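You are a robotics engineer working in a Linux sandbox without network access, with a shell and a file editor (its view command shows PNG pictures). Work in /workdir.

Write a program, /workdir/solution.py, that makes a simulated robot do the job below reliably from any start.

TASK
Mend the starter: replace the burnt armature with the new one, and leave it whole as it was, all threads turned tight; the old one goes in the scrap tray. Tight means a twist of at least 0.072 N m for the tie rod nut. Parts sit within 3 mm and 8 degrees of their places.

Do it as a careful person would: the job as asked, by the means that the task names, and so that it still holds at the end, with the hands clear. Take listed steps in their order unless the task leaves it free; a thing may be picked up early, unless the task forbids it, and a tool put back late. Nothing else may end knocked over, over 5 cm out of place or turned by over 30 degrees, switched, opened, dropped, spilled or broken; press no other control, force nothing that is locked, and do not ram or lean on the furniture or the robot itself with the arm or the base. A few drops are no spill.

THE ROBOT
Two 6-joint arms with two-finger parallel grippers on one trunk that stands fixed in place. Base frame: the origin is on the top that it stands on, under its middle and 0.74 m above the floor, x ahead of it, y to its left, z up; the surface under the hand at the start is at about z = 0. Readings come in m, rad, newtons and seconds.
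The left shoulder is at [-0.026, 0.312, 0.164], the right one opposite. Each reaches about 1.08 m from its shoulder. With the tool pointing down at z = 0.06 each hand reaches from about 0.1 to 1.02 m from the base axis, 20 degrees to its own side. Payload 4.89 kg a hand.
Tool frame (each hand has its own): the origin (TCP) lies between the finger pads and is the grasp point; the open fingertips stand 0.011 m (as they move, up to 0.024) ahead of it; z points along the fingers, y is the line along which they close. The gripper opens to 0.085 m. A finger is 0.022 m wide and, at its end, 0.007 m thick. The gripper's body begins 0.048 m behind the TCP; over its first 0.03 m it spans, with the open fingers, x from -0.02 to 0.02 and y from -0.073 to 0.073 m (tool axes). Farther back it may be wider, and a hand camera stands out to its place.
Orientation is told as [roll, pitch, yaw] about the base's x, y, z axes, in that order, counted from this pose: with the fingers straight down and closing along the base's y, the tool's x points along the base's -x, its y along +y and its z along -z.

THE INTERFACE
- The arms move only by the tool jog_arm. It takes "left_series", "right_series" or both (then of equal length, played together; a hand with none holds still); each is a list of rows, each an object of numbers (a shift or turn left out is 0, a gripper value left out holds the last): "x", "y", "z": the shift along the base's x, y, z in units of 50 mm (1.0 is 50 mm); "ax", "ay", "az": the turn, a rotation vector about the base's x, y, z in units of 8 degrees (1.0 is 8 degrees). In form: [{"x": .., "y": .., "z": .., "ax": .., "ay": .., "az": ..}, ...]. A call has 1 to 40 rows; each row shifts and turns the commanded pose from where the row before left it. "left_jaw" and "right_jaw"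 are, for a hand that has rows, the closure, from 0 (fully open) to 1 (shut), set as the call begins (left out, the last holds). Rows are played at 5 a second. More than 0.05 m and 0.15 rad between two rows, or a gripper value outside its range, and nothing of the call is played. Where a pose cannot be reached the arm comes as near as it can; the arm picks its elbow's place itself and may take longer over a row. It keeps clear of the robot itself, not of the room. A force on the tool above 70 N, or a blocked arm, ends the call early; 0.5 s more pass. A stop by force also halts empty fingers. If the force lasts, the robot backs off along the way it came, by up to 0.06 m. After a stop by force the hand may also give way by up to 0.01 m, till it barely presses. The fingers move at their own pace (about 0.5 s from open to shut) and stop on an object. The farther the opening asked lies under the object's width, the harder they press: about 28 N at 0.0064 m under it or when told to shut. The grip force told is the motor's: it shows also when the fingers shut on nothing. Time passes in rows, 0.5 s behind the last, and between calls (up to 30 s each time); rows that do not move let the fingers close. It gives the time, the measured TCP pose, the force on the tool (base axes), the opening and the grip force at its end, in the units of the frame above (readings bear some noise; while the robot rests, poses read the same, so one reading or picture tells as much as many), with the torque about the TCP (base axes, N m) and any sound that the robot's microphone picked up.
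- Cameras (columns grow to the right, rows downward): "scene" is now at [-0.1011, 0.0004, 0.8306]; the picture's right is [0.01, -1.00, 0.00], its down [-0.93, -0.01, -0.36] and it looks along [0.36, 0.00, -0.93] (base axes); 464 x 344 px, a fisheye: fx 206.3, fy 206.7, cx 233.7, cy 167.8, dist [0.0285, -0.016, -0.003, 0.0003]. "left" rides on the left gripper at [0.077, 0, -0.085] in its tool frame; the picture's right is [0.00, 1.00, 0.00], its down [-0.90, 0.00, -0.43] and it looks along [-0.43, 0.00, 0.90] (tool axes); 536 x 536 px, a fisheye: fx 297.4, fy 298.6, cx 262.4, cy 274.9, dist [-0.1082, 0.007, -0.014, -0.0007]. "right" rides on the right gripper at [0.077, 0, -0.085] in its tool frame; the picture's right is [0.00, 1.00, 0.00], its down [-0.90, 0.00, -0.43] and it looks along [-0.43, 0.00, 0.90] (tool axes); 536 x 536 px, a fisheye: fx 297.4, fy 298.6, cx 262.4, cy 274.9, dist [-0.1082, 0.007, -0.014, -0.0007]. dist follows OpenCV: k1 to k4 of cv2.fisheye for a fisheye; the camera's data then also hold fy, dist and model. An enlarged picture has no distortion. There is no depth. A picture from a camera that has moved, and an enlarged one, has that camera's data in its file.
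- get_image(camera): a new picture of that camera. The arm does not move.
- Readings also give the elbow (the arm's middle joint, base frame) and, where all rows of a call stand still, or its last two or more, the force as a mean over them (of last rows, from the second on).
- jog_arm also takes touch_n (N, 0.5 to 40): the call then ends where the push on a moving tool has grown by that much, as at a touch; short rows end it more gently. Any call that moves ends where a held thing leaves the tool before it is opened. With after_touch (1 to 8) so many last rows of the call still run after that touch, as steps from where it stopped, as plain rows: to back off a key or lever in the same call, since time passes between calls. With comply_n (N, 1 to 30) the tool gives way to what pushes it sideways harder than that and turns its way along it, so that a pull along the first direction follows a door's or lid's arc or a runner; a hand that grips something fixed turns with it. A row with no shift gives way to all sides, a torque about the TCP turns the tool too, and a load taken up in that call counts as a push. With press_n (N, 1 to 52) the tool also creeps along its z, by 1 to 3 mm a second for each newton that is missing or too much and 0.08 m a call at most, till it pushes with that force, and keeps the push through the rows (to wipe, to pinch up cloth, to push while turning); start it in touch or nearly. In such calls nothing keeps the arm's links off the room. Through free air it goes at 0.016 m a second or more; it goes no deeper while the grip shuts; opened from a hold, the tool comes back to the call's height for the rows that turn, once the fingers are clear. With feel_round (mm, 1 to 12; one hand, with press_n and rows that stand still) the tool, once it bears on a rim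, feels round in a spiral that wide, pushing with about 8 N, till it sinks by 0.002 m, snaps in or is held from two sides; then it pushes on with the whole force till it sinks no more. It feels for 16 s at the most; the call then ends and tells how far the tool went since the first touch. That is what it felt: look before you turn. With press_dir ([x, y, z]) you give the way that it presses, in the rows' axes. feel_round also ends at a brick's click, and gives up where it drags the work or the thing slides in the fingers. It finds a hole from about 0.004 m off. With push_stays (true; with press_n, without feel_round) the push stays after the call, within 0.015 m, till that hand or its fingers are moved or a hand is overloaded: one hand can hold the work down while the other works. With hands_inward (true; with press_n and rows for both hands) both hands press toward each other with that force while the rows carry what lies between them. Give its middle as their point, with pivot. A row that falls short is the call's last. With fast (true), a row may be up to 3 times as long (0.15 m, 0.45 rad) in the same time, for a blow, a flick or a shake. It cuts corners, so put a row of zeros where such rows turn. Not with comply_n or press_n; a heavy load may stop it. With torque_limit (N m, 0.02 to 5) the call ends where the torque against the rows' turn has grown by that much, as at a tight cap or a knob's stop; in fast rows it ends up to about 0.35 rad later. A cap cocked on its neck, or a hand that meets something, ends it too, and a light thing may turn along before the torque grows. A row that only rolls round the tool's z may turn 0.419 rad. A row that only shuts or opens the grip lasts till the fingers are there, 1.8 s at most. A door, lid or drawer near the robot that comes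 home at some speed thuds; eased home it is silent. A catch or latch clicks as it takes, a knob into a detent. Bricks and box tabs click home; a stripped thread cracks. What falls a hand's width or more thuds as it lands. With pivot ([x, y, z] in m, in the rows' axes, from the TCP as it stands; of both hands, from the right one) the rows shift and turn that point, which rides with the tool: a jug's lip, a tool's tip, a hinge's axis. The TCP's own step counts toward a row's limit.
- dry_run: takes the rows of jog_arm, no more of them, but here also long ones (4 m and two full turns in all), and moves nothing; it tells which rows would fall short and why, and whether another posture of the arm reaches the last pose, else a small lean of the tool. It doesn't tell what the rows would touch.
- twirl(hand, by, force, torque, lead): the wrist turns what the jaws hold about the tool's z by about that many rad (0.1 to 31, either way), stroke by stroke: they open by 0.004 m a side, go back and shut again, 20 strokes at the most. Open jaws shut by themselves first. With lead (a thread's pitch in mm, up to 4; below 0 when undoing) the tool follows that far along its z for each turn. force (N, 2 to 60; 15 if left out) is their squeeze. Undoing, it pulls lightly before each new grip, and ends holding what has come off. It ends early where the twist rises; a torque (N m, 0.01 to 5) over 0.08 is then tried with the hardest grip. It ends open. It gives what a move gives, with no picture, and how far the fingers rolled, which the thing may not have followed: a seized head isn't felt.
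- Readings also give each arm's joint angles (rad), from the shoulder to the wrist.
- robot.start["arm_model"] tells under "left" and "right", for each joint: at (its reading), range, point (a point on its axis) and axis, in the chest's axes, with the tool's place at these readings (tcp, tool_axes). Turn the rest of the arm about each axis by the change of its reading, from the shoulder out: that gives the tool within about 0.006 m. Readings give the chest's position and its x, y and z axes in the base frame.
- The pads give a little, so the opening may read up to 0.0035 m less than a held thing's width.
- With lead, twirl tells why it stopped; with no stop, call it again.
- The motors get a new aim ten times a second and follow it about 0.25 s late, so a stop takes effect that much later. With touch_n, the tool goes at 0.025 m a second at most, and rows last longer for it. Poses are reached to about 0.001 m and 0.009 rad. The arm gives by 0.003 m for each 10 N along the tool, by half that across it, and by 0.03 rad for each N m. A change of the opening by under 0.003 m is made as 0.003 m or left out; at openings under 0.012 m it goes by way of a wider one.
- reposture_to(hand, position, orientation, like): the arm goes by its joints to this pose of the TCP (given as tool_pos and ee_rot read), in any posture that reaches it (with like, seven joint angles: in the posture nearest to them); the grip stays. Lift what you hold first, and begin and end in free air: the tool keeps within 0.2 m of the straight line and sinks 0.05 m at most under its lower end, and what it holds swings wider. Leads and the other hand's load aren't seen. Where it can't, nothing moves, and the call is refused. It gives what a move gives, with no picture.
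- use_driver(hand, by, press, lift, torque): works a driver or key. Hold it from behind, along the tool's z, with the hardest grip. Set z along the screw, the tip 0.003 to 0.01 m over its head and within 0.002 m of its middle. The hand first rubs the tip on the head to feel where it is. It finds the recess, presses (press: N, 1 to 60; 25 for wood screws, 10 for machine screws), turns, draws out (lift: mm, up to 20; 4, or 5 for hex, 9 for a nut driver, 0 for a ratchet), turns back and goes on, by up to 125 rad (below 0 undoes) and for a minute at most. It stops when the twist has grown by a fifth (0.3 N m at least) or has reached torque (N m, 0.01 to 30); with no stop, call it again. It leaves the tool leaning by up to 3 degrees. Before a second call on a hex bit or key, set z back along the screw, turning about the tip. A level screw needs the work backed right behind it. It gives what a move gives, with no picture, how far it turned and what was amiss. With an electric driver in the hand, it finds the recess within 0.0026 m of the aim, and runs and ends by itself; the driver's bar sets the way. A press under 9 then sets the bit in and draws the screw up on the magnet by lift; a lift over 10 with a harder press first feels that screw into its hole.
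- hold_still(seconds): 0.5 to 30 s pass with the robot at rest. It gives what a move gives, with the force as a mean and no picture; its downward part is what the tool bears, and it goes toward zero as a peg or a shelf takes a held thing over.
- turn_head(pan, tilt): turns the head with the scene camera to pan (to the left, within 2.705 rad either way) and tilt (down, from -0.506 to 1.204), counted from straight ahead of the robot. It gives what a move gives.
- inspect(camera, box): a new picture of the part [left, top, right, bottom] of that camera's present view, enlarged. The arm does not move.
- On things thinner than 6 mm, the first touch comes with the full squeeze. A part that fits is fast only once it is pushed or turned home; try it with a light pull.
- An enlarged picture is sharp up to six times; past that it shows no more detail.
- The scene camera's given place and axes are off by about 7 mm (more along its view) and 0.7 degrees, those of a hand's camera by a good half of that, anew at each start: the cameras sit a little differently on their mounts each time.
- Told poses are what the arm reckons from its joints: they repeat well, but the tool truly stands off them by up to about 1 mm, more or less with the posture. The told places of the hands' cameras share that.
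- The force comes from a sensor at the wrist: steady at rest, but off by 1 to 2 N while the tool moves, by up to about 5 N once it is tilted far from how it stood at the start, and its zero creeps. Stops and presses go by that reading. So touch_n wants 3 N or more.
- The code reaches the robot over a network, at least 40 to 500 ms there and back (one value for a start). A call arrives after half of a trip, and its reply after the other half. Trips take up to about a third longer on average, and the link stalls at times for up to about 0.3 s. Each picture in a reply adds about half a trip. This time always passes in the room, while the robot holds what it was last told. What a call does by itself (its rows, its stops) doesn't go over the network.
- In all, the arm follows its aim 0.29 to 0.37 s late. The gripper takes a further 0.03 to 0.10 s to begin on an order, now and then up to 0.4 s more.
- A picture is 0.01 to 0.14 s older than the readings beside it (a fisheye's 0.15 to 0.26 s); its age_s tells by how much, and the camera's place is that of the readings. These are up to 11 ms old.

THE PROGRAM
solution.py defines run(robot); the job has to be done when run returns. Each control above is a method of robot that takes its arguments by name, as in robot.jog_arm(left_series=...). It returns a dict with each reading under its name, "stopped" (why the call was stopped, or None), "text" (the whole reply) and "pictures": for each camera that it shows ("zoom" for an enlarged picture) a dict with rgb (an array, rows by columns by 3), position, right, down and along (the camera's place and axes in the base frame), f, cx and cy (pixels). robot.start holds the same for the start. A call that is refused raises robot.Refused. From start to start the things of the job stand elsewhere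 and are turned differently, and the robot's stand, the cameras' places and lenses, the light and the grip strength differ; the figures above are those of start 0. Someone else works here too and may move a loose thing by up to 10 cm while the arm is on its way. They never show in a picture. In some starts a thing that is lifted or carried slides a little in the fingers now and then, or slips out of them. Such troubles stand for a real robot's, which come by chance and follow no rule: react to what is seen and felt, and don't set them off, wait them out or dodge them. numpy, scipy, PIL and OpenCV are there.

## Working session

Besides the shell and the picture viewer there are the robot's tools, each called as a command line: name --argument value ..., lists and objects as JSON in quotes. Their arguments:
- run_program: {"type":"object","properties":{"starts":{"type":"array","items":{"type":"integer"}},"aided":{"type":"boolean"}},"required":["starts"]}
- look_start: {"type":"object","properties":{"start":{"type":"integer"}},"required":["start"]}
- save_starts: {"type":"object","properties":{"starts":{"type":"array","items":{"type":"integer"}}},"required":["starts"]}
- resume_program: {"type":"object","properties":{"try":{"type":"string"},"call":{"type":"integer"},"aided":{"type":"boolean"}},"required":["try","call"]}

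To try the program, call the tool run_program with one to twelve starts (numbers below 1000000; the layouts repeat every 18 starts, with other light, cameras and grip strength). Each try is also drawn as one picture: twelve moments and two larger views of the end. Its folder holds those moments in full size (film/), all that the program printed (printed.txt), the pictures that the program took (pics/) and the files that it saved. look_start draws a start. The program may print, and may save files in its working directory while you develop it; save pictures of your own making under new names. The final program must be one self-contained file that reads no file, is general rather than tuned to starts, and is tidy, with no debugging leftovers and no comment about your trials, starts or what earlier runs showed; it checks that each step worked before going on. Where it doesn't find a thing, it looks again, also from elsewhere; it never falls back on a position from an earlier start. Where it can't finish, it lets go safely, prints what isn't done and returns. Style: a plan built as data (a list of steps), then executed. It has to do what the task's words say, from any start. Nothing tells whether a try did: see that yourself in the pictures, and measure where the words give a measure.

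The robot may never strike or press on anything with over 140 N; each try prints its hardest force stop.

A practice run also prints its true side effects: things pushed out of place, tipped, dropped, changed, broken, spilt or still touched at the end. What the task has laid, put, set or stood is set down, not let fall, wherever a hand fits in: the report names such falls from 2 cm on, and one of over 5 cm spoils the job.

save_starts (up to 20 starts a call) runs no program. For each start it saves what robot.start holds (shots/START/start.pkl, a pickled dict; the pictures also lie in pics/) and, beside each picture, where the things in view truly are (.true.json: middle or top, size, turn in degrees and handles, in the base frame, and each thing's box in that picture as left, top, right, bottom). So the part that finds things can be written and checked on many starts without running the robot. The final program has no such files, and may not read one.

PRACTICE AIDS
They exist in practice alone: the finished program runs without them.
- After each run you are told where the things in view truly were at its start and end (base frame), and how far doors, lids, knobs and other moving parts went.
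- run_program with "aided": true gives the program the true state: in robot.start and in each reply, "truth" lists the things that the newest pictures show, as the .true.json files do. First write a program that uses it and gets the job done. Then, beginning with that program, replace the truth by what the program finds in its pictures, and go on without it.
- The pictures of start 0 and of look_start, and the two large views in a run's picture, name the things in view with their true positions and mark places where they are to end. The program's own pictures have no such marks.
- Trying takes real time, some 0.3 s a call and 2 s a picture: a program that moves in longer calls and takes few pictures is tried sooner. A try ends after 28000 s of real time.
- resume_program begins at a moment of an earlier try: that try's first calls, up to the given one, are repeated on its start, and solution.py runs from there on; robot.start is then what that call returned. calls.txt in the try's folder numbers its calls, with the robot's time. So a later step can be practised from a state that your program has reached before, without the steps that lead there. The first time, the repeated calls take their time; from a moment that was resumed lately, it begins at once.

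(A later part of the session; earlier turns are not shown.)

```bash
cd /workdir; cat src/f_steps.py src/g_plan.py src/z_debug.py; cat build.sh
```

```text
# ---------------------------------------------------------------- handling the parts

HOVER = 0.035       # how far over a grip the hand stops for a last look
TIGHT = 0.12        # N m; well over the 0.072 asked for, and less than the jaws can hold
TRAY_FLOOR = 0.004


class Hands(Bench):
    """Taking, carrying and putting down."""

    def gripping(self, part):
        return abs(self.arm.read('grip_width') - part.width) < 0.0025 and self.arm.read('gripper_force') > 5

    def grip_on(self, part):
        """The best pose of the hand for taking the part; at a nut on its rod, with room to turn.

        Over a lying armature the hand leans far back, so that it can stand it up afterwards.
        """
        seated = part.place == 'starter'
        turns, pitches, sweep = (0, HALF), [0], [0]
        if part.threaded:
            turns, sweep = np.arange(6) * part.period, (0, 0.5, -0.5, 1, -1) if seated else [0]
        elif part.lying:
            pitches = np.outer((-1, 1), np.radians([40, 50, 60, 75, 90])).ravel()
        elif not part.period and not seated:
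            turns, pitches = YAWS, LEANS[:5]
        grips = [shift(z=-0.002 * part.lying) @ part.pose @ frame(UP * part.grip, turn, pitch) @ shift(z=PAD)
                 for pitch, turn in product(pitches, turns)]
        ways = [[grip @ frame(yaw=turn) for turn in sweep] for grip in grips if lean_of(grip) < 1]
        return self.best(ways, f'take the {part.name}', part.middle, part.grip + PAD, lean=0.9 * part.lying)[0]

    def sight(self, part):
        """Bring the open jaws over a part and see exactly how it sits."""
        seated = part.place == 'starter'
        views = [self.find(self.starter if seated else part)]
        if seated:
            part.pose = self.starter.pose @ part.seat
        self.travel(shift(z=HOVER) @ self.grip_on(part), part.opening)
        if seated and not part.threaded:
            return
        views.append(self.arm.picture(part.points, 0.016))
        if seated:
            pose, score = self.match(views[1], part, part.pose, 0.0, np.arange(-0.001, 0.015, 0.0007), part.period / 2)
        else:
            pose, score = self.match(views[1], part, part.pose, 0.002, np.arange(-0.002, 0.015, 0.001))
        if score < SURE:
            part.place = 'bench'
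            raise Trouble(f'the {part.name} is no longer there')
        if seated:
            part.pose = refine(views[1:], part.outline, pose, (0, 0, 0.001, 0, 0, 0.1))
            return
        turns = (0.05, 0, 0) if part.lying else (0, 0, 0.05 * bool(part.period))
        part.pose = refine(views, part.outline, pose, (0.002,) * 3 + turns)
        lift = part.pose[2, 3] - part.radius * part.lying
        if lift < 0.004:
            part.pose = shift(z=-lift) @ part.pose

    def straddle(self, part):
        """Lower the open jaws round the part that was just sighted."""
        arm, grip = self.arm, self.grip_on(part)
        arm.line_up(shift(z=HOVER) @ grip, -PAD * UP)
        if arm.move(arm.at_height(grip[2, 3]), stride=0.003, touch_n=5):
            if arm.pose[2, 3] > grip[2, 3] + 0.002:
                raise Trouble(f'the fingers met something on their way to the {part.name}')
            grip[2, 3] = arm.pose[2, 3] + 0.0015
        arm.line_up(grip, -PAD * UP)

    def unscrew(self, nut):
        """Turn a nut until it comes off its rod and stays in the jaws."""
        for _ in range(6):
            self.sight(nut)
            self.straddle(nut)
            self.arm.do('twirl', hand=self.arm.side, by=-31, force=20, torque=1.0, lead=-1.0)
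            if self.gripping(nut):
                nut.pose[2, 3] = self.arm.pose[2, 3] - PAD - nut.grip
                return
        raise Trouble(f'the {nut.name} does not come off')

    def take(self, part):
        """Get the part into the jaws and lift it clear."""
        if part is self.held:
            return
        arm, place = self.arm, part.place
        if part.threaded and place == 'starter':
            self.unscrew(part)
        else:
            self.sight(part)
            self.straddle(part)
        arm.jaws(0)
        if not self.gripping(part):
            part.place = 'bench'
            raise Trouble(f'the jaws missed the {part.name}')
        start = arm.pose
        hold = inv(start) @ part.pose
        yaw = yaw_of(hold) if part.period >= QUARTER else 0
        self.hold = frame(hold[:3, 3] * (1, 0, 1), pitch=np.arctan2(hold[0, 2], hold[2, 2])) @ frame(yaw=yaw)
        self.held, self.awry, part.place = part, part.lying, 'hand'
        if arm.move(self.above(start), stride=0.004, touch_n=5 + part.weight) and self.gripping(part):
            arm.move(start, stride=0.002, touch_n=5 + part.weight)
            self.release(place)
            raise Trouble(f'the {part.name} sticks')
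        self.check_hold()

    def take_well(self, part):
        """Take a part; if it sits badly in the jaws, stand it on the bench and take it anew."""
        self.take(part)
        if self.awry:
            self.set_aside()
            self.take(part)

    def check_hold(self):
        """See whether the held part has slid down in the jaws or, if it hangs aslant, swung in them."""
        arm, part = self.arm, self.held
        pose, pads = arm.pose @ self.hold, arm.pose @ shift(z=-PAD)
        aslant = lean_of(self.hold) > 0.1 or (self.awry and not part.period)
        sag = np.arctan2(pose[2, 0], pose[2, 2])
        swings = np.arange(min(0, sag) - 0.3, max(0, sag) + 0.3, 0.03) if aslant else [0]
        swung = [pads @ frame(pitch=swing) @ inv(pads) @ pose for swing in swings]
        view = arm.picture(np.vstack([apply(each, part.outline[::9, :3]) for each in swung]))
        if not self.gripping(part):
            raise Trouble(f'the {part.name} has left the jaws')
        poses = [shift(z=-slide) @ each for each, slide in product(swung, np.arange(0, 0.011, 0.0015))]
        found, score = search(view, part.outline, poses, 0.007 if aslant else 0.001, 0.001)
        if score > max(SURE, 1.15 * search(view, part.outline, [pose], 0.001, 0.001)[1]):
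            if aslant:
                found = refine([view], part.outline, found, (0.002, 0.001, 0.002, 0, 0.03, 0))
            else:
                found = refine([view], part.outline, shift(z=(found - pose)[2, 3]) @ pose, (0, 0, 0.002, 0, 0, 0))
            self.hold = inv(arm.pose) @ found
            self.awry |= aslant or -self.hold[2, 3] > PAD + part.grip + 0.003

    def lower(self, goal, start):
        """Bring the held part straight down from `start` over the goal till it bears; how far over it that is."""
        arm = self.arm
        arm.line_up(shift(z=start) @ goal, self.hold[:3, 3])
        arm.move(arm.at_height(goal[2, 3] - 0.008), stride=0.001, touch_n=4 + self.held.weight)
        if not self.gripping(self.held):
            raise Trouble(f'the {self.held.name} has left the jaws')
        return (arm.pose - goal)[2, 3]

    def release(self, place):
        """Open the jaws where the part has come to rest, and rise."""
        arm, part = self.arm, self.held
        pose = arm.pose @ self.hold
        part.pose, part.place, self.held = frame(pose[:2, 3], yaw_of(pose)), place, None
        arm.jaws(part.width + 0.01)
        arm.go(self.above(arm.pose), stride=0.01)

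    def bare_spot(self):
        """Where the held part can stand: on bare bench between the arms, leaving the wide places free."""
        part, yaw = self.held, yaw_of(self.arm.pose @ self.hold)
        need, middle = max(part.radius, part.opening / 2) + 0.015, self.starter.pose[:2, 3] * (0.9, 0.6)
        turns, lean = (0, QUARTER, -QUARTER, HALF), lean_of(self.hold)
        for _ in range(6):
            room = distance_transform_edt(self.wood) * CELL
            for other in self.starter, *self.loose:
                room = np.minimum(room, norm(GROUND - other.middle[:2], axis=-1) - max(other.radius, other.height / 2))
            spots, room = (table[::3, ::3][room[::3, ::3] > need] for table in (GROUND, room))
            crowding = sum((0.14 - norm(spots - other.middle[:2], axis=1)).clip(0) for other in self.loose if other.colour)
            order = np.argsort(norm(spots - middle, axis=1) + 3 * room + 3 * crowding)[:200]
            ways = [[frame(spot, yaw + turn) @ inv(self.hold)] for spot in spots[order] for turn in turns]
            way = self.best(ways, f'put the {part.name} down', lean=lean, enough=0.7 * ROOM)
            spot = way[0] @ self.hold
            view = self.look([spot[:3, 3]], 0.13, yaws=yaw_of(way[0]) + YAWS)
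            for other in self.loose:
                if other.colour:
                    self.spot(view, other)
            distance = norm(GROUND - spot[:2, 3], axis=-1)
            if view.ground('wood')[distance < need - 0.008].mean() > 0.96 and self.rate(way, lean=lean) > -0.008:
                return spot
            self.wood &= distance > 0.01
        raise Trouble(f'there is no bare spot for the {part.name}')

    def carry_over(self, place):
        """Carry the held part over that place; the hand's pose that will put it there."""
        self.travel(self.above(place @ inv(self.hold)))
        self.check_hold()
        goal = place @ inv(self.hold)
        self.arm.line_up(self.above(goal), self.hold[:3, 3])
        return goal

    def set_aside(self):
        """Stand the held part on the bench."""
        spot = self.bare_spot()
        goal = self.carry_over(spot)
        if self.awry:
            goal = self.carry_over(spot)
        self.arm.go(shift(z=0.025) @ goal, stride=0.02)
        if self.lower(goal, 0.025) > 0.012:
            raise Trouble(f'something is under the {self.held.name}')
        self.release('bench')

    def insert(self):
        """Put the held part on its seat, feeling round a little where it does not go in at once."""
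        arm, part, starter = self.arm, self.held, self.starter
        ways = [[starter.pose @ part.seat @ frame(yaw=turn) @ inv(self.hold)] for turn in (0, HALF)]
        goal = self.best(ways, f'put the {part.name} on', apply(starter.pose, part.seat[:3, 3]),
                         enough=ROOM / 2 if part.period >= QUARTER else np.inf)[0]
        seat = inv(starter.pose) @ goal @ self.hold
        self.find(starter, [yaw_of(goal)])
        goal, start = self.carry_over(starter.pose @ seat), part.entry - seat[2, 3]
        if self.awry:
            raise Trouble(f'the {part.name} has slid in the jaws')
        if arm.move(arm.at_height(goal[2, 3] + start), stride=0.004, touch_n=4 + part.weight):
            raise Trouble(f'the {part.name} met something over the starter')
        for offset in ((0, 0), *(0.0009 * around(6)), *(0.0018 * around(8))):
            if self.lower(shift(*offset) @ goal, start) < part.rise + 0.002:
                return self.release('starter')
            arm.go(arm.at_height(goal[2, 3] + start), stride=0.004)
        self.awry = True
        raise Trouble(f'the {part.name} does not go home')

    def lay_in_tray(self):
        """Set the held armature's foot in the tray aslant, and lower it on to its side about that foot."""
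        arm, part = self.arm, self.held
        self.find(self.tray)
        slant = np.radians(np.linspace(14, 87, 24))
        heights = np.maximum(part.grip * np.cos(slant) + 0.004 * np.sin(slant),
                             (part.grip - 0.0325) * np.cos(slant) + part.radius * np.sin(slant)) + TRAY_FLOOR + 0.0015
        runs = part.grip * (np.sin(slant.clip(0, np.radians(62))) - np.sin(slant[0])) - 0.012
        ways = [[self.tray.pose @ frame(yaw=heading) @ frame((run, 0, height), facing, lean * np.cos(facing)) @ shift(z=PAD)
                 for run, height, lean in zip(runs, heights, np.radians(np.linspace(*leans, len(slant))))]
                for heading in np.add.outer((0, HALF), spread(0.5, 0.25)).ravel()
                for facing, *leans in product((0, HALF), (30, 42), (0, 12, 24, 36))]
        way = self.best(ways, 'reach into the tray')
        self.travel(shift(z=0.06) @ way[0])
        arm.move(shift(z=0.012) @ way[0], stride=0.004, touch_n=5)
        if not arm.move(shift(z=-0.03) @ way[0], stride=0.001, touch_n=3) or not self.gripping(part):
            raise Trouble(f'the {part.name} did not meet the floor of the tray')
        pads = apply(arm.pose, -PAD * UP)[2]
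        way = [shift(z=min(0.0, pads - height)) @ pose for pose, height in zip(way, heights)]
        if arm.move(*way, stride=0.003, touch_n=15) and arm.pose[2, 3] > way[-1][2, 3] + 0.008:
            raise Trouble(f'the {part.name} does not lie down')
        self.release('tray')


# ---------------------------------------------------------------- the job

class Job(Hands):
    """The steps. Each starts from whatever state things are in, so it can be tried again."""

    def survey(self):
        """Find the things and the bounds of the bench, and bring out the arm that suits the starter's place."""
        self.use(None)
        for arm in self.arms:
            for stop in arm.way_to_rest:
                arm.go(stop)
        view = self.overview()
        if not self.spot(view, self.starter):
            raise Trouble('the starter is not to be seen')
        hidden = [thing for thing in (self.tray, *self.loose) if not self.spot(view, thing)]
        for thing in hidden:
            thing.pose = self.starter.pose
        self.wood = largest(view.ground('wood'))
        self.wall = GROUND[self.wood][:, 1].min()
        pale = view.ground('pale') & np.all(GROUND > (self.starter.pose[0, 3], self.wall + 0.04), -1)
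        patches, _ = label(pale)
        pale &= np.bincount(patches.ravel())[patches] > 300
        self.leaflets = np.array([GROUND[column.argmax(), k] for k, column in enumerate(pale.T)
                                  if column.any() and k % 3 == 0]).reshape(-1, 2)
        work = [self.starter.pose @ shift(x, 0, z) for x, z in ((ROD, 0.15), (-ROD, 0.15), (ROD, 0.19), (-ROD, 0.19),
                                                                (0, 0.118), (0, 0.27))]
        self.worker = max(self.arms, key=lambda arm: min(0.015, *(
            max(self.gap(arm, pose @ frame(yaw=turn), pose[:3, 3]) for turn in (0, HALF)) for pose in work)))
        self.use(self.worker)
        for thing in hidden:
            self.find(thing)

    def remove(self, part):
        """Take a part off the starter and stand it on the bench."""
        if part.place != 'bench':
            self.take(part)
            self.set_aside()
        self.find(part)

    def scrap(self, part):
        """Lay a part in the scrap tray, and see that it is there."""
        if part.place != 'tray':
            self.take_well(part)
            self.lay_in_tray()
        view = self.find(self.tray)
        inside = np.all(abs((GROUND - self.tray.pose[:2, 3]) @ self.tray.pose[:2, :2]) < (0.064, 0.049), -1)
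        if np.sum(inside & ~view.ground('red', TRAY_FLOOR + part.radius)) * CELL ** 2 < 2 * part.radius ** 2:
            part.place = 'bench'
            raise Trouble(f'the {part.name} is not in the tray')

    def fit(self, part):
        """Put a part on its seat in the starter."""
        if part.place != 'starter':
            self.take_well(part)
            self.insert()

    def run_down(self, nut):
        """Screw a nut down its rod until it bears on the cover."""
        self.fit(nut)
        stopped = None
        for _ in range(7):
            self.sight(nut)
            if stopped and nut.pose[2, 3] < nut.seat[2, 3] + 0.002:
                return
            self.straddle(nut)
            stopped = self.arm.do('twirl', hand=self.arm.side, by=31, force=15, torque=0.1, lead=1.0)
        self.take(nut)
        raise Trouble(f'the {nut.name} does not go down its thread')

    def tighten(self, nut):
        """Turn a nut on with the hardest grip until the wrist feels that it is tight."""
        arm = self.arm
        for _ in range(4):
            self.sight(nut)
            self.straddle(nut)
            slack, twist = arm.twist(), 0.0
            arm.jaws(0)
            start = arm.pose
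            for turn in np.arange(0.1, 1.05, 0.1):
                if twist >= TIGHT or not self.gripping(nut):
                    break
                arm.go(start @ frame(yaw=-turn))
                twist = arm.twist() - slack
            arm.jaws(nut.opening)
            if twist >= TIGHT:
                return
        raise Trouble(f'the {nut.name} does not get tight')

    def withdraw(self):
        """Take the hand clear."""
        self.use(None)

    def recover(self):
        """Get the hand up out of the work, and note a part that has left the jaws."""
        arm, part = self.arm, self.held
        arm.do('hold_still', seconds=1)
        if part and not self.gripping(part):
            pose = arm.pose @ self.hold
            part.pose, self.held = frame(pose[:2, 3], yaw_of(pose)), None
            part.place = 'starter' if apart(pose, self.starter.pose @ part.seat) < 0.005 else 'bench'
        if not self.held:
            arm.jaws(min(0.085, arm.read('grip_width') + 0.01))
        arm.go(self.above(arm.pose), stride=0.01)

    def carry_out(self, step, parts):
        """Do one step, trying again after trouble; whether it is done."""
        trouble = None
        for attempt in range(6):
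            try:
                if not trouble:
                    self.use(self.worker)
                elif self.arm:
                    self.recover()
                    cramped = isinstance(trouble, Cramped)
                    if self.held and (cramped or attempt % 2 == 0):
                        self.set_aside()
                    self.use(self.other(self.arm) if cramped else self.arm)
                getattr(self, step)(*parts)
                return True
            except (Trouble, self.robot.Refused) as error:
                trouble = error
                print(f'{step}: {error}')
        return False

    def let_go(self):
        """Give up: put down what is held and take the hand clear."""
        for action in self.recover, self.set_aside, self.withdraw:
            with suppress(Trouble, self.robot.Refused):
                if self.arm and (self.held or action != self.set_aside):
                    action()


PLAN = [
    ('survey',),
    ('remove', 'first nut'),
    ('remove', 'second nut'),
    ('remove', 'end cover'),
    ('remove', 'brush plate'),
    ('scrap', 'burnt armature'),
    ('fit', 'new armature'),
    ('fit', 'brush plate'),
    ('fit', 'end cover'),
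    ('run_down', 'first nut'),
    ('run_down', 'second nut'),
    ('tighten', 'first nut'),
    ('tighten', 'second nut'),
    ('withdraw',),
]


def run(robot):
    job = Job(robot)
    for number, (step, *names) in enumerate(PLAN):
        if not job.carry_out(step, [job.parts[name] for name in names]):
            job.let_go()
            print('Not done:', '; '.join(' '.join(rest) for rest in PLAN[number:]))
            return
    print('The starter is mended and the burnt armature is in the scrap tray.')


# ================================================================ DEV ONLY
import pickle as _pk, sys as _sys, time as _time, traceback as _tb
_LOG = open('log.txt', 'w'); _FITS = []; _J = []
def _log(*a): _LOG.write(' '.join(map(str, a)) + '\n'); _LOG.flush()
def _p(p): return '[%.1f %.1f %.1f y%.1f l%.1f]' % (*(1e3 * p[:3, 3]), np.degrees(yaw_of(p)), np.degrees(lean_of(p)))
def _name(o):
    j = _J[0]
    return next((t.name for t in (j.starter, j.tray, *j.parts.values()) if t.outline is o), '?')
_WATCH = ('starter case', 'scrap tray', 'tie rod nut', 'end cover', 'brush plate', 'new armature', 'burnt armature')
class _Proxy:
    def __init__(s, r): s._r = r; s.start = r.start; s.Refused = r.Refused; s.n = 0; s.seen = {}
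    def __getattr__(s, name):
        def call(**k):
            s.n += 1; o = getattr(s._r, name)(**k); fr = _sys._getframe(1); chain = []
            while fr and len(chain) < 4:
                if fr.f_code.co_name not in ('do', 'move', 'go', 'carry_out', 'run', '_run'): chain.append(fr.f_code.co_name)
                if fr.f_code.co_name == 'carry_out': break
                fr = fr.f_back
            sd = 'right' if 'right_series' in k or k.get('hand') == 'right' or k.get('camera') == 'right' else 'left'
            if name == 'dry_run':
                if 'short' in o['text']: _log('   DRY', chain[-1], o['text'][:130])
                return o
            if name == 'hold_still' and _J[0].arm: sd = _J[0].arm.side
            for p in o.get('pictures', {}).values(): p['n'] = s.n
            ks = {a: (len(b) if a.endswith('series') else round(b, 3) if isinstance(b, float) else b) for a, b in k.items()}
            line = '#%d t%.0f %s %s %s' % (s.n, o.get('time', 0), '<'.join(c for c in chain if c[0] != '<'), name, ','.join(f'{a[-6:]}={b}' for a, b in ks.items()))
            if sd + '_tool_pos' in o and name != 'inspect':
                line += ' %s F%s Mz%s w%s g%s' % (_p(frame(o[sd + '_tool_pos'], *o[sd + '_ee_rot'][::-1])), o[sd + '_force'], o[sd + '_moment'][2], o[sd + '_grip_width'], o[sd + '_gripper_force'])
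            if o.get('stopped'): line += ' STOP ' + str(o['stopped'])[:160]
            ex = [l for l in o['text'].split('\n') if not l.startswith(('time', 'left_', 'right_', 'chest', 'head pan', 'stopped')) and l.strip() and 'joints allow' not in l]
            if ex and name not in ('inspect', 'get_image'): line += ' TEXT ' + ' | '.join(ex)[:220]
            _log(line)
            tr = o.get('truth')
            if tr:
                tr = tr if isinstance(tr, list) else tr['things']
                new = []
                for t in tr:
                    if t['name'] in _WATCH:
                        txt = '%s %s y%s l%s z%s' % (t['name'], t['centre'][:2], t['yaw'], t['tilt'], t['foot_top_z'][0])
                        if txt not in s.seen: s.seen[txt] = 1; new.append(txt)
                if new: _log('   TRUE', '; '.join(new))
            return o
        return call
_search, _refine = search, refine
def search(view, outline, poses, radius, step, allowed=None):
    t = _time.process_time(); pose, score = _search(view, outline, poses, radius, step, allowed)
    _log('   search', _name(outline), 'r%.0f' % (radius * 1e3), _p(pose), 'score %.2f' % score, 'cpu %.1f' % (_time.process_time() - t))
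    _FITS.append(dict(kind='search', n=[view.picture.get('n')], name=_name(outline), outline=outline, pose=pose, mount=view.mount, score=score, by=_sys._getframe(1).f_code.co_name))
    return pose, score
def refine(views, outline, pose, *a, **k):
    new = _refine(views, outline, pose, *a, **k); by = _sys._getframe(1).f_code.co_name
    _log('   refine', _name(outline), _p(new), ('hold ' + _p(inv(_J[0].arm.pose) @ new)) if by == 'check_hold' else '', np.round(views[0].mount * 1e3, 1) if len(views) > 2 else '')
    _FITS.append(dict(kind='refine', n=[v.picture.get('n') for v in views], name=_name(outline), outline=outline, pose=new, mount=views[0].mount, by=by, hand=_J[0].arm.pose))
    return new
_carry, _init, _run, _print = Job.carry_out, Job.__init__, run, print
def _carry_out(self, step, parts):
    _log('=== STEP', step, [p.name for p in parts]); ok = _carry(self, step, parts)
    _pk.dump([{**f, 'outline': f['outline'].astype(np.float32) if f['kind'] == 'refine' or f['score'] < .35 else None} for f in _FITS], open('fits.pkl', 'wb'))
    return ok
def _new_init(self, robot): _J[:] = [self]; _init(self, robot)
Job.carry_out, Job.__init__ = _carry_out, _new_init
def print(*a): _log('!!!', *a); _print(*a)
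def run(robot):
    try: _run(_Proxy(robot))
    except Exception: _log(_tb.format_exc()); raise
cd /workdir; if [ "$1" = final ]; then cat src/[a-y]_*.py > solution.py; else cat src/*.py > solution.py; fi; python3 -m py_compile solution.py && wc -l solution.py; rm -rf __pycache__
```

```bash
cd /workdir; cat dev/ctx.sh; cat dev/fits.py; cat dev/load.py; ls runs | tail -30; for s in 26 29 34 18 22 15 23 10; do echo "== $s"; grep -n '!!!' runs/016_start$s/log.txt | cut -c1-140; done
```

```text
# usage: ctx.sh run pattern before after [width]
grep -v "line_up\|inspect\|hold_still" /workdir/runs/$1/log.txt | grep -E -B$3 -A$4 "$2" | sed -e 's/cpu 0\.[0-9]//; s/the force on the tool changed by/dF/; s/stopped in row/row/; s/ (\(left\|right\) hand)//; s/; the commanded pose.*one//; s/jog_arm series=/n/; s/armature/arm/g; s/brush plate/ring/g; s/\[0\./[./g; s/-0\.\([0-9][0-9]\)/-.\1/g; s/ Mz[-0-9.]*//; s/<set_aside//; s/ouch_n//' | cut -c1-${5:-170}
import sys,pickle; sys.path.insert(0,'/workdir/dev')
from load import *
def fits(run): return pickle.load(open(f'/workdir/runs/{run}/fits.pkl','rb'))
import functools,re
@functools.cache
def picmap(run):
    ns=[int(l.split()[0][1:]) for l in open(f'/workdir/runs/{run}/log.txt') if l.startswith('#') and ' inspect ' in l]
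    fs=sorted(glob.glob(f'/workdir/runs/{run}/pics/*_zoom.png'),key=lambda f:int(os.path.basename(f).split('_')[0]))
    return dict(zip(ns,fs))
def viewof(run,f,i=-1): return View(pic(picmap(run)[f['n'][i]]),f['mount'])
def label_im(im,t): cv2.putText(im,t,(4,22),0,.8,(255,255,0),2); return im
if __name__=='__main__':
    name,by=sys.argv[1],sys.argv[2]; ims=[]
    for run in sys.argv[4:]:
        for f in fits(run):
            if f['kind']=='refine' and name in f['name'] and (by=='any' or f['by']==by):
                v=viewof(run,f); ims.append(label_im(draw(v,[(f['outline'].astype(float),f['pose'])]),f'{run[9:]}#{f["n"][-1]}'))
    n=int(sys.argv[3]); ims=ims[:n]; sheet(ims,4,size=400); print(len(ims),ims[0].shape)
import sys,json,glob,os,numpy as np,cv2
from PIL import Image
_src=''.join(open(f).read() for f in sorted(glob.glob('/workdir/src/[a-y]_*.py')))
exec(compile(_src,'sol','exec'),globals())
def pic(path):
    d=json.load(open(path[:-4]+'.json')); d['rgb']=np.array(Image.open(path).convert('RGB')); return d
def pics(run,pat='*zoom.png'): return sorted(glob.glob(f'/workdir/runs/{run}/pics/{pat}'))
def draw(view,items,scale=1,im=None):
    im=cv2.resize(np.clip(view.rgb,0,255).astype(np.uint8),None,fx=scale,fy=scale,interpolation=cv2.INTER_CUBIC)
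    for o,p in items:
        sh,at,n=view.edges(o,p)
        for u,v in at[sh]: cv2.circle(im,(int(round(((u+.5)*scale-.5)*16)),int(round(((v+.5)*scale-.5)*16))),10,(0,255,0),-1,cv2.LINE_AA,4)
    return im
def sheet(ims,cols,out='/tmp/m.png',size=None):
    if size: ims=[cv2.resize(i,(size,size*i.shape[0]//i.shape[1]),interpolation=cv2.INTER_AREA) for i in ims]
    h=max(i.shape[0] for i in ims); w=max(i.shape[1] for i in ims)
    W=np.zeros((h*((len(ims)+cols-1)//cols),w*cols,3),np.uint8)
    for k,i in enumerate(ims): W[h*(k//cols):h*(k//cols)+i.shape[0],w*(k%cols):w*(k%cols)+i.shape[1]]=i
    Image.fromarray(W).save(out)
SS=[(.355,-.235),(.305,-.285),(.355,-.235),(.305,-.235),(.255,-.385),(.355,-.385),(.355,-.235),(.255,-.235),(.355,-.285),(.305,-.285),(.255,-.385),(.255,-.385),(.255,-.235),(.355,-.235),(.355,-.235),(.255,-.385),(.305,-.435),(.255,-.235)]
np.set_printoptions(precision=2,suppress=True,linewidth=200)
010_start12
010_start16
010_start20
010_start21
010_start24
010_start27
010_start28
010_start4
010_start5
010_start7
010_start8
011_start0
011_start1
012_start0
012_start11
012_start16
012_start8
013_start0
014_start0
014_start11
015_start0
016_start10
016_start15
016_start18
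016_start22
016_start23
016_start26
016_start29
016_start34
tmp
== 26
409:!!! fit: the jaws missed the new armature
441:!!! fit: the new armature has left the jaws
475:!!! fit: the new armature has left the jaws
595:!!! fit: the new armature has slid in the jaws
1218:!!! The starter is mended and the burnt armature is in the scrap tray.
== 29
798:!!! run_down: the second nut does not go home
1108:!!! The starter is mended and the burnt armature is in the scrap tray.
== 34
562:!!! run_down: the fingers met something on their way to the first nut
580:!!! run_down: the fingers met something on their way to the first nut
599:!!! run_down: the fingers met something on their way to the first nut
617:!!! run_down: the fingers met something on their way to the first nut
1004:!!! The starter is mended and the burnt armature is in the scrap tray.
== 18
208:!!! remove: the left arm did not get through: stopped in row 24 (left hand): the held thing left the tool; the commanded pose is now the
421:!!! fit: the new armature has slid in the jaws
434:!!! fit: the new armature has left the jaws
900:!!! The starter is mended and the burnt armature is in the scrap tray.
== 22
251:!!! remove: the left arm did not get through: stopped in row 7 (left hand): the held thing left the tool; the commanded pose is now the 
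297:!!! remove: the left arm did not get through: stopped in row 15 (left hand): the held thing left the tool; the commanded pose is now the
441:!!! fit: the brush plate has left the jaws
967:!!! The starter is mended and the burnt armature is in the scrap tray.
== 15
214:!!! remove: the left arm did not get through: stopped in row 24 (left hand): the held thing left the tool; the commanded pose is now the
256:!!! remove: the left arm did not get through: stopped in row 6 (left hand): the held thing left the tool; the commanded pose is now the 
704:!!! fit: the end cover does not go home
775:!!! fit: the end cover has slid in the jaws
904:!!! fit: the end cover has slid in the jaws
975:!!! fit: the end cover has slid in the jaws
1078:!!! fit: the end cover has left the jaws
1100:!!! fit: the end cover is no longer there
1106:!!! Not done: fit end cover; run_down first nut; run_down second nut; tighten first nut; tighten second nut; withdraw
== 23
392:!!! fit: the fingers met something on their way to the new armature
483:!!! fit: the brush plate has left the jaws
656:!!! fit: the end cover does not go home
1083:!!! The starter is mended and the burnt armature is in the scrap tray.
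== 10
1008:!!! The starter is mended and the burnt armature is in the scrap tray.
```

```bash
cd /workdir; grep -n "STOP" runs/016_start26/log.txt | grep -v "touch\|twist\|come off" | cut -c1-330 | head; cat runs/016_start26/printed.txt | tail -20 | cut -c1-300
```

```text
134:#107 t316 lower<set_aside<remove jog_arm series=34,ouch_n=4.0 [431.8 -155.1 27.2 y99.0 l0.7] F[-0.1, 0.0, 0.5] Mz0.0 w0.0119 g28.0 STOP stopped in row 28 (left hand): the force on the tool changed by as much as was asked; the commanded pose now lies on the row's line, as far along as the tool go
222:#177 t595 lower<set_aside<remove jog_arm series=33,ouch_n=4.0 [251.2 -274.0 27.2 y-1.4 l0.3] F[0.2, -0.3, 0.5] Mz0.01 w0.0119 g27.7 STOP stopped in row 27 (left hand): the force on the tool changed by as much as was asked; the commanded pose now lies on the row's line, as far along as the tool go
268:#210 t651 lower<set_aside<remove jog_arm series=34,ouch_n=5.0 [239.2 -33.5 28.6 y-89.3 l0.0] F[-0.3, -0.1, 1.0] Mz0.01 w0.0581 g26.9 STOP stopped in row 29 (left hand): the force on the tool changed by as much as was asked; the commanded pose now lies on the row's line, as far along as the tool go
321:#248 t712 lower<set_aside<remove jog_arm series=34,ouch_n=5.0 [203.9 -226.4 25.4 y-89.3 l0.0] F[0.1, -0.5, 0.5] Mz0.02 w0.0554 g27.6 STOP stopped in row 30 (left hand): the force on the tool changed by as much as was asked; the commanded pose now lies on the row's line, as far along as the tool go
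369:#284 t784 lay_in_tray<scrap jog_arm series=40,ouch_n=3 [374.2 -482.6 106.4 y-61.7 l30.4] F[-0.9, -1.4, -2.0] Mz0.12 w0.0221 g27.4 STOP stopped in row 22 (left hand): the force on the tool changed by as much as was asked; the commanded pose now lies on the row's line, as far along as the tool go
437:#340 t886 take<take_well<fit jog_arm series=40,ouch_n=10.4 [293.7 -140.3 53.2 y-4.0 l14.7] F[-3.1, 0.6, 5.0] Mz0.03 w0.0 g17.8 STOP stopped in row 6 (left hand): the force on the tool changed by as much as was asked; the commanded pose now lies on the row's line, as far along as the tool got
471:#366 t936 take<take_well<fit jog_arm series=18,ouch_n=10.4 [293.9 -140.2 258.2 y-1.2 l15.3] F[-0.6, -0.8, 0.6] Mz0.03 w0.0 g23.0 STOP stopped in row 16 (left hand): the held thing left the tool; the commanded pose is now the measured one TEXT heard: thud
562:#433 t1046 straddle<take<take_well jog_arm series=12,ouch_n=5 [401.6 -200.2 33.8 y-4.3 l40.0] F[0.4, 0.9, 2.2] Mz-0.02 w0.0399 g0.1 STOP stopped in row 12 (left hand): the force on the tool changed by as much as was asked; the commanded pose now lies on the row's line, as far along as the tool go
622:#469 t1113 lower<set_aside jog_arm series=34,ouch_n=9.4 [276.3 -194.7 111.5 y-89.5 l18.5] F[0.5, -0.2, -2.3] Mz0.04 w0.0215 g27.6 STOP stopped in row 34 (left hand): the force on the tool changed by as much as was asked; the commanded pose now lies on the row's line, as far along as the tool go
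752:#563 t1291 lower<insert<fit jog_arm series=28,ouch_n=9.4 [356.2 -281.6 122.9 y-89.5 l0.1] F[-0.3, -0.6, -2.2] Mz0.01 w0.0215 g27.3 STOP stopped in row 26 (left hand): the force on the tool changed by as much as was asked; the commanded pose now lies on the row's line, as far along as the tool go
fit: the jaws missed the new armature
fit: the new armature has left the jaws
fit: the new armature has left the jaws
fit: the new armature has slid in the jaws
The starter is mended and the burnt armature is in the scrap tray.
```

```bash
cd /workdir; sed -n 385,625p runs/016_start26/log.txt | grep -v "line_up\|inspect\|hold_still" | sed -e 's/cpu 0\.[0-9]//; s/the force on the tool changed by/dF/; s/stopped in row/row/; s/ (\(left\|right\) hand)//; s/; the commanded pose.*one//; s/jog_arm series=/n/; s/armature/arm/g; s/brush plate/ring/g; s/\[0\./[./g; s/-0\.\([0-9][0-9]\)/-.\1/g; s/ Mz[-0-9.]*//; s/<set_aside//; s/ouch_n//; s/<take_well//' | cut -c1-150; grep -c . runs/016_start26/calls.txt; grep -n -i "force\b.*70\|above 70\|blocked" runs/016_start26/log.txt | cut -c1-300
```

```text
   search scrap tray r8 [373.7 -481.6 0.0 y90.1 l0.0] score 0.67 
   refine scrap tray [373.6 -481.4 0.0 y90.2 l0.0]  
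=== STEP fit ['new arm']
#298 t819 travel<look<hunt n8 [296.0 -76.1 270.4 y90.1 l0.7] F[.0, -0.9, 0.5] w0.0323 g0.1
   search new arm r50 [292.7 -139.4 20.0 y-6.7 l90.0] score 0.43 cpu 2.1
#302 t826 travel<look<find n3 [347.1 -65.3 186.0 y90.1 l0.3] F[-0.7, -0.9, 0.9] w0.0323 g0.0
   search new arm r8 [291.0 -139.1 20.0 y-3.2 l90.0] score 0.47 
   refine new arm [290.8 -139.2 20.0 y-3.3 l90.0]  
#306 t833 travel<sight<take n14,ft_jaw=0.529 [394.5 -144.7 181.9 y-3.4 l39.9] F[.6, -0.1, 0.9] w0.0403 g0.0
#307 t834 travel<sight<take n3 [395.0 -145.0 67.3 y-3.2 l40.0] F[1.0, 0.0, 0.7] w0.0403 g0.0
   search new arm r2 [290.9 -139.6 20.0 y-4.5 l90.0] score 0.43 
   refine new arm [290.9 -139.2 20.3 y-4.7 l90.0]  
#313 t843 straddle<take n12,=5 [394.2 -148.0 31.9 y-4.7 l39.9] F[.7, -0.3, 0.7] w0.0403 g0.1
#315 t846 jaws<take<fit n3,ft_jaw=1.0 [394.2 -148.2 32.0 y-4.5 l39.9] F[.5, -1.9, 1.1] w0.0099 g28.0
   TRUE new arm [.335, -.144] y86.0 l90 z-.004
!!! fit: the jaws missed the new arm
   TRUE new arm [.334, -.144] y86.0 l90 z-.004
#317 t850 jaws<recover n3,ft_jaw=0.769 [394.3 -147.9 31.9 y-5.0 l39.9] F[.4, -0.6, 0.7] w0.0195 g0.1
#318 t854 recover n15 [394.0 -147.7 180.7 y-4.9 l39.8] F[.6, -0.6, 0.4] w0.0195 g0.1
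#320 t857 travel<look<hunt n6 [425.2 -144.0 270.5 y0.1 l0.4] F[-0.3, -0.2, 0.4] w0.0195 g0.1
   search new arm r50 [386.8 -128.0 20.0 y-172.2 l90.0] score 0.42 cpu 1.8
#324 t863 travel<look<find n3 [412.6 -140.2 185.6 y-4.8 l0.1] F[.0, -0.1, 0.5] w0.0195 g0.1
   search new arm r8 [389.3 -145.8 20.0 y176.3 l90.0] score 0.57 
   refine new arm [389.0 -146.1 20.0 y176.1 l90.0]  
#328 t868 travel<sight<take n4,ft_jaw=0.529 [292.2 -139.5 181.0 y-4.0 l15.3] F[-0.8, 0.0, -0.2] w0.0403 g0.1
#329 t869 travel<sight<take n3 [292.6 -139.4 70.3 y-4.1 l14.9] F[-0.7, -0.5, 0.3] w0.0403 g0.1
   search new arm r2 [391.0 -147.9 19.0 y174.9 l90.0] score 0.56 
   refine new arm [391.3 -146.9 19.2 y175.7 l90.0]  
#335 t878 straddle<take n12,=5 [295.0 -140.2 35.7 y-4.1 l15.0] F[-0.6, -0.3, 0.6] w0.0403 g0.0
#339 t884 jaws<take<fit n3,ft_jaw=1.0 [294.6 -140.0 35.6 y-4.0 l14.8] F[-1.3, -0.4, 0.3] w0.0215 g28.1
   TRUE new arm [.335, -.144] y85.0 l90 z-.004
#340 t886 take<fit n40,=10.4 [293.7 -140.3 53.2 y-4.0 l14.7] F[-3.1, 0.6, 5.0] w0.0 g17.8 STOP row 6: dF as much as was asked; the commanded pose now 
   TRUE new arm [.335, -.143] y88.0 l92 z-.005
!!! fit: the new arm has left the jaws
   TRUE new arm [.335, -.143] y88.0 l92 z-.006
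#344 t892 jaws<recover n3,ft_jaw=0.882 [293.6 -140.2 53.6 y-4.0 l14.8] F[-0.7, -0.3, 3.0] w0.0099 g0.1
   TRUE new arm [.336, -.145] y89.0 l91 z-.002
#345 t896 recover n13 [294.8 -139.5 178.9 y-4.0 l14.8] F[-0.5, -0.6, 0.4] w0.0099 g0.0
   TRUE new arm [.336, -.143] y89.0 l90 z-.004
#347 t898 travel<look<hunt n1 [294.7 -139.2 180.8 y-4.0 l14.8] F[-0.5, -0.6, 0.1] w0.0099 g0.0
#348 t900 travel<look<hunt n5 [470.5 -147.2 269.4 y-0.1 l0.1] F[-0.5, -0.4, 0.3] w0.0099 g0.0
   search new arm r50 [391.3 -141.6 20.0 y178.3 l90.0] score 0.45 cpu 2.0
#352 t906 travel<look<find n3 [416.6 -145.4 185.5 y-3.6 l0.3] F[-0.1, -0.4, 0.6] w0.0099 g0.0
   search new arm r8 [391.3 -141.3 20.0 y179.4 l90.0] score 0.56 
   refine new arm [391.0 -142.1 20.0 y178.7 l90.0]  
#356 t911 travel<sight<take n4,ft_jaw=0.529 [294.0 -140.1 180.7 y-1.8 l14.9] F[-0.5, -0.6, 0.2] w0.0399 g0.0
#357 t912 travel<sight<take n3 [294.7 -139.8 71.4 y-1.2 l15.1] F[-0.2, -0.8, 0.8] w0.0399 g0.0
   search new arm r2 [391.7 -142.8 20.0 y178.7 l90.0] score 0.57 
   refine new arm [391.1 -142.1 20.6 y179.1 l90.0]  
#362 t920 straddle<take n12,=5 [294.3 -140.9 36.6 y-1.3 l15.1] F[-0.7, -0.3, 0.5] w0.0399 g0.0
#364 t923 jaws<take<fit n3,ft_jaw=1.0 [294.1 -140.8 35.7 y-1.3 l15.1] F[-0.8, -0.7, 1.3] w0.0215 g27.7
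   TRUE new arm [.337, -.143] y88.0 l90 z-.004
#365 t932 take<fit n40,=10.4 [294.2 -140.4 195.4 y-1.2 l15.1] F[-0.6, 0.2, -5.0] w0.0215 g27.5
   TRUE new arm [.317, -.142] y100.0 l14 z0.093
#366 t936 take<fit n18,=10.4 [293.9 -140.2 258.2 y-1.2 l15.3] F[-0.6, -0.8, 0.6] w0.0 g23.0 STOP row 16: the held thing left the tool TEXT heard: thud
   TRUE new arm [.245, -.138] y86.0 l90 z-.004
!!! fit: the new arm has left the jaws
#370 t942 jaws<recover n3,ft_jaw=0.882 [293.9 -140.1 257.9 y-1.2 l15.3] F[-0.6, -0.9, 0.4] w0.0099 g0.0
#371 t943 recover n1 [293.8 -140.1 258.0 y-1.2 l15.3] F[-0.7, -0.7, 0.1] w0.0099 g0.1
#373 t946 travel<look<hunt n5 [471.4 -142.3 270.2 y0.1 l0.3] F[-0.2, -0.3, 0.1] w0.0099 g0.1
   search new arm r50 [298.8 -140.6 20.0 y175.1 l90.0] score 0.50 cpu 2.2
#377 t953 travel<look<find n5 [324.6 -138.1 185.9 y-1.2 l0.0] F[.1, -0.4, 0.1] w0.0099 g0.1
   search new arm r8 [299.6 -139.6 20.0 y176.2 l90.0] score 0.62 
   refine new arm [299.6 -139.9 20.0 y176.0 l90.0]  
   DRY grip_on left hand would fall short: row 8, 9, 10, 11 (row 8: the arm would meet the robot's body; short by 0.074 m and 0.0 rad; no clear p
   DRY grip_on left hand would fall short: row 9, 10, 11 (row 9: the arm would meet the robot's body; short by 0.02 m and 0.0 rad; no clear postu
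#383 t958 travel<sight<take n5,ft_jaw=0.529 [198.6 -133.0 180.8 y-3.9 l30.0] F[-1.3, -0.8, 0.2] w0.0399 g0.0
#384 t960 travel<sight<take n3 [198.2 -132.7 68.7 y-3.8 l29.9] F[-1.1, -0.1, 0.2] w0.0399 g0.1
   search new arm r2 [299.6 -141.7 21.0 y174.9 l90.0] score 0.56 
   refine new arm [299.9 -141.6 20.6 y175.0 l90.0]  
   DRY grip_on left hand would fall short: row 9, 10, 11, 12 (row 9: the arm would meet the robot's body; short by 0.072 m and 0.0 rad; no clear 
   DRY grip_on left hand would fall short: row 10, 11, 12 (row 10: the arm would meet the robot's body; short by 0.015 m and 0.0 rad; no clear po
#392 t970 straddle<take n12,=5 [199.5 -133.1 33.8 y-4.9 l29.9] F[-0.7, -0.7, 0.7] w0.0399 g0.1
#394 t973 jaws<take<fit n3,ft_jaw=1.0 [199.4 -133.1 33.8 y-5.0 l29.9] F[-0.4, -1.0, 1.0] w0.0215 g28.2
   TRUE new arm [.246, -.138] y85.0 l90 z-.004
#395 t982 take<fit n40,=10.4 [199.5 -132.8 193.9 y-5.0 l30.0] F[-1.0, -1.0, -4.7] w0.0215 g28.0
   TRUE new arm [.229, -.136] y95.0 l25 z0.093
#396 t987 take<fit n19,=10.4 [199.7 -132.8 270.2 y-5.0 l30.0] F[-0.5, -0.9, -4.6] w0.0215 g28.4
   TRUE new arm [.229, -.136] y95.0 l25 z0.17
   search new arm r7 [263.2 -136.9 178.9 y-5.0 l35.1] score 0.37 cpu 1.2
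   search new arm r1 [301.2 -141.5 256.5 y-5.0 l90.1] score 0.15 
   refine new arm [263.4 -137.0 178.3 y-5.0 l34.9] hold [9.3 0.9 -111.6 y-0.0 l4.9] 
#401 t994 travel<look<bare_spot n6 [354.9 -196.7 272.0 y-4.9 l0.3] F[.4, -0.5, -4.6] w0.0215 g27.7
   TRUE new arm [.359, -.198] y96.0 l6 z0.165
   TRUE new arm [.359, -.198] y96.0 l6 z0.166
#404 t997 travel<carry_over n3 [275.8 -191.0 267.9 y-5.1 l5.2] F[.3, -1.0, -4.3] w0.0215 g27.6
   TRUE new arm [.274, -.192] y96.0 l12 z0.159
   TRUE new arm [.275, -.191] y96.0 l12 z0.158
   search new arm r7 [274.5 -189.4 155.9 y-5.1 l0.2] score 0.42 
   search new arm r1 [274.0 -189.4 155.9 y-5.1 l0.3] score 0.43 
   TRUE new arm [.276, -.192] y96.0 l12 z0.159
   TRUE new arm [.275, -.192] y96.0 l12 z0.159
   search new arm r7 [273.7 -190.2 154.2 y-5.0 l1.7] score 0.41 
   search new arm r1 [275.0 -190.4 155.7 y-5.0 l0.3] score 0.40 
   TRUE new arm [.276, -.191] y96.0 l12 z0.158
   TRUE new arm [.276, -.191] y96.0 l12 z0.159
#413 t1010 set_aside<fit n7 [276.3 -191.0 137.9 y-5.0 l5.2] F[.0, -0.3, -4.0] w0.0215 g28.2
   TRUE new arm [.275, -.192] y96.0 l12 z0.029
   TRUE new arm [.276, -.191] y96.0 l12 z0.028
#416 t1020 lower n33,=9.4 [276.5 -190.6 104.8 y-5.0 l5.2] F[.7, -0.1, -1.4] w0.0215 g28.5
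   TRUE new arm [.275, -.191] y96.0 l11 z-.004
#417 t1022 jaws<release n3,ft_jaw=0.624 [276.7 -190.9 103.7 y-5.0 l5.2] F[.7, -0.6, 0.9] w0.032 g0.1
   TRUE new arm [.352, -.199] y86.0 l90 z-.004
#418 t1025 release n8 [276.7 -190.5 181.8 y-5.0 l5.2] F[.1, -0.2, 0.1] w0.0323 g0.0
#420 t1027 travel<look<hunt n3 [355.3 -189.7 269.1 y-0.2 l0.1] F[-0.1, -0.9, 0.8] w0.0323 g0.0
   search new arm r50 [297.0 -191.7 20.0 y-6.7 l90.0] score 0.40 cpu 1.7
#424 t1033 travel<look<find n3 [430.8 -204.4 186.2 y-4.5 l0.2] F[-0.5, -0.3, 0.8] w0.032 g0.2
   search new arm r8 [298.2 -193.2 20.0 y-4.4 l90.0] score 0.63 
   refine new arm [298.3 -193.1 20.0 y-4.5 l90.0]  
#428 t1038 travel<sight<take n6,ft_jaw=0.529 [402.6 -201.5 181.6 y-4.7 l39.8] F[.5, -0.6, 1.3] w0.0399 g0.1
#429 t1040 travel<sight<take n3 [401.7 -201.1 66.8 y-4.3 l40.1] F[.6, -0.5, 1.2] w0.0399 g0.1
   search new arm r2 [297.6 -193.1 18.0 y-4.5 l90.0] score 0.68 
   refine new arm [298.1 -193.4 19.0 y-4.3 l90.0]  
#433 t1046 straddle<take n12,=5 [401.6 -200.2 33.8 y-4.3 l40.0] F[.4, 0.9, 2.2] w0.0399 g0.1 STOP row 12: dF as much as was asked; the commanded pose 
#436 t1050 jaws<take<fit n3,ft_jaw=1.0 [402.1 -202.0 36.1 y-4.3 l39.9] F[2.1, -1.4, 2.1] w0.0215 g27.4
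#437 t1060 take<fit n40,=10.4 [401.9 -201.2 195.4 y-4.4 l40.3] F[.6, -0.4, -4.6] w0.0215 g28.0
   TRUE new arm [.374, -0.2] y96.0 l23 z0.085
#438 t1064 take<fit n18,=10.4 [401.9 -201.8 267.9 y-4.4 l40.2] F[.4, -1.0, -3.7] w0.0215 g27.7
   TRUE new arm [.374, -0.2] y96.0 l23 z0.158
   search new arm r7 [341.2 -195.5 170.5 y-4.4 l30.9] score 0.49 cpu 1.2
   search new arm r1 [298.8 -192.8 252.4 y-4.4 l90.3] score 0.14 
   refine new arm [341.2 -196.0 171.0 y-4.4 l30.9] hold [16.0 1.3 -113.3 y-0.0 l9.3] 
#443 t1072 travel<look<find n13 [357.4 -362.3 272.8 y-89.3 l0.1] F[-0.4, -0.3, -4.6] w0.0215 g27.7
   TRUE new arm [.357, -.375] y11.0 l17 z0.158
   search starter r8 [356.3 -282.3 0.0 y90.6 l0.0] score 0.88 
   refine starter [355.8 -282.2 0.0 y90.6 l0.0]  
#446 t1076 travel<carry_over<insert n3 [354.2 -283.9 267.7 y-89.4 l8.9] F[.5, -0.7, -4.7] w0.0215 g28.2
   TRUE new arm [.353, -.287] y12.0 l8 z0.153
   TRUE new arm [.353, -.288] y12.0 l8 z0.153
   search new arm r7 [354.8 -293.7 152.6 y-89.4 l7.3] score 0.52 
   search new arm r1 [354.7 -282.2 153.3 y-89.4 l0.4] score 0.37 
   refine new arm [354.4 -294.0 154.0 y-89.4 l7.6] hold [27.5 -0.2 -110.7 y-0.1 l16.6] 
   TRUE new arm [.355, -.284] y12.0 l0 z0.156
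   TRUE new arm [.356, -.284] y12.0 l0 z0.156
   TRUE new arm [.355, -.283] y12.0 l0 z0.156
!!! fit: the new arm has slid in the jaws
#453 t1086 recover n1 [355.8 -287.3 267.6 y-89.3 l16.5] F[.1, 0.3, -4.3] w0.0215 g28.4
#456 t1089 travel<look<bare_spot n3 [276.8 -269.8 272.2 y-89.6 l0.5] F[-0.4, -0.3, -4.6] w0.0215 g27.9
   TRUE new arm [.276, -.28] y11.0 l14 z0.157
#459 t1092 travel<carry_over n3 [276.2 -195.1 267.6 y-89.1 l16.2] F[.0, -0.2, -4.5] w0.0215 g28.1
   TRUE new arm [.276, -.19] y12.0 l2 z0.155
   search new arm r7 [276.0 -194.5 152.2 y-89.2 l2.1] score 0.48 
   search new arm r1 [276.0 -190.6 153.6 y-89.2 l0.4] score 0.37 
   refine new arm [275.9 -195.0 151.8 y-89.2 l2.4] hold [32.2 -0.3 -111.1 y-0.1 l18.6] 
   TRUE new arm [.276, -.187] y12.0 l4 z0.155
   search new arm r7 [277.2 -182.3 150.8 y-89.5 l5.2] score 0.49 
   search new arm r1 [277.3 -189.6 152.0 y-89.5 l0.3] score 0.48 
   TRUE new arm [.275, -.187] y12.0 l4 z0.154
   TRUE new arm [.275, -.187] y12.0 l4 z0.155
#468 t1105 set_aside n7 [276.7 -194.8 141.0 y-89.5 l18.5] F[.5, -0.3, -4.4] w0.0215 g27.9
   TRUE new arm [.276, -.187] y12.0 l4 z0.028
#469 t1113 lower n34,=9.4 [276.3 -194.7 111.5 y-89.5 l18.5] F[.5, -0.2, -2.3] w0.0215 g27.6 STOP row 34: dF as much as was asked; the commanded pose n
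   TRUE new arm [.276, -.187] y12.0 l4 z-.001
#470 t1115 jaws<release n3,ft_jaw=0.624 [276.3 -194.7 111.5 y-89.5 l18.5] F[.5, 0.0, 0.4] w0.0323 g0.1
   TRUE new arm [.275, -.271] y0.0 l90 z-.004
926
896:#668 t1468 jaws<take<take_well<fit jog_arm series=3,ft_jaw=1.0 [431.6 -156.4 25.3 y-123.8 l0.7] F[-0.4, 0.1, 2.2] Mz0.0 w0.0119 g27.8 STOP stopped in row 1 (left hand): the force on the tool passed its limit at 70 N (the readings are from after the stop); the commanded pose is now the measured o
921:#681 t1494 lower<insert<fit jog_arm series=23,ouch_n=4.0 [355.4 -244.8 159.2 y-89.5 l0.3] F[-0.1, -0.8, 1.0] Mz0.0 w0.0119 g28.0 STOP stopped in row 11 (left hand): the force on the tool changed by as much as was asked; the commanded pose now lies on the row's line, as far along as the tool go T
942:#700 t1580 run_down twirl hand=left,by=31,force=15,torque=0.1,lead=1.0 [355.7 -244.6 159.4 y151.2 l0.7] F[0.0, -0.7, 0.6] Mz-0.01 w0.0191 g0.0 TEXT stops so far: 1, the hardest at 70 N | fingers rolled: 17.802 | strokes: 7
965:#721 t1669 run_down twirl hand=left,by=31,force=15,torque=0.1,lead=1.0 [355.8 -244.4 156.4 y151.1 l0.6] F[-0.3, -0.5, 0.4] Mz-0.01 w0.0191 g0.1 TEXT stops so far: 1, the hardest at 70 N | fingers rolled: 17.802 | strokes: 7
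986:#740 t1718 run_down twirl hand=left,by=31,force=15,torque=0.1,lead=1.0 [355.1 -244.2 155.8 y-81.5 l0.1] F[-0.3, -0.6, 1.0] Mz0.0 w0.0191 g0.0 STOP the twist at the wrist rose to the torque asked for TEXT stops so far: 1, the hardest at 70 N | fingers rolled: 2.583 | strokes: 4
1046:#782 t1782 lower<insert<fit jog_arm series=24,ouch_n=4.0 [356.4 -321.5 162.5 y-89.6 l0.2] F[0.4, -1.6, 0.0] Mz0.01 w0.0135 g27.6 STOP stopped in row 9 (left hand): the force on the tool changed by as much as was asked; the commanded pose now lies on the row's line, as far along as the tool got 
1067:#800 t1865 run_down twirl hand=left,by=31,force=15,torque=0.1,lead=1.0 [356.6 -322.4 160.7 y148.2 l0.7] F[0.2, 0.3, 0.4] Mz0.01 w0.0191 g0.1 TEXT stops so far: 1, the hardest at 70 N | fingers rolled: 17.628 | strokes: 7
1083:#814 t1946 run_down twirl hand=left,by=31,force=15,torque=0.1,lead=1.0 [356.8 -322.4 155.6 y149.4 l0.9] F[0.1, -0.7, 0.6] Mz0.01 w0.0191 g0.0 TEXT stops so far: 1, the hardest at 70 N | fingers rolled: 17.802 | strokes: 7
1099:#828 t1988 run_down twirl hand=left,by=31,force=15,torque=0.1,lead=1.0 [356.3 -322.4 156.3 y-37.0 l0.3] F[-0.5, -0.5, -0.1] Mz0.0 w0.0191 g0.0 STOP the twist at the wrist rose to the torque asked for TEXT stops so far: 1, the hardest at 70 N | fingers rolled: 2.129 | strokes: 4
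1118:#845 t2021 run_down twirl hand=left,by=31,force=15,torque=0.1,lead=1.0 [356.4 -321.3 156.6 y-100.9 l0.4] F[-0.7, -0.4, -0.4] Mz0.02 w0.0191 g0.0 STOP the twist at the wrist rose to the torque asked for TEXT stops so far: 1, the hardest at 70 N | fingers rolled: 0.017 | strokes: 2
```

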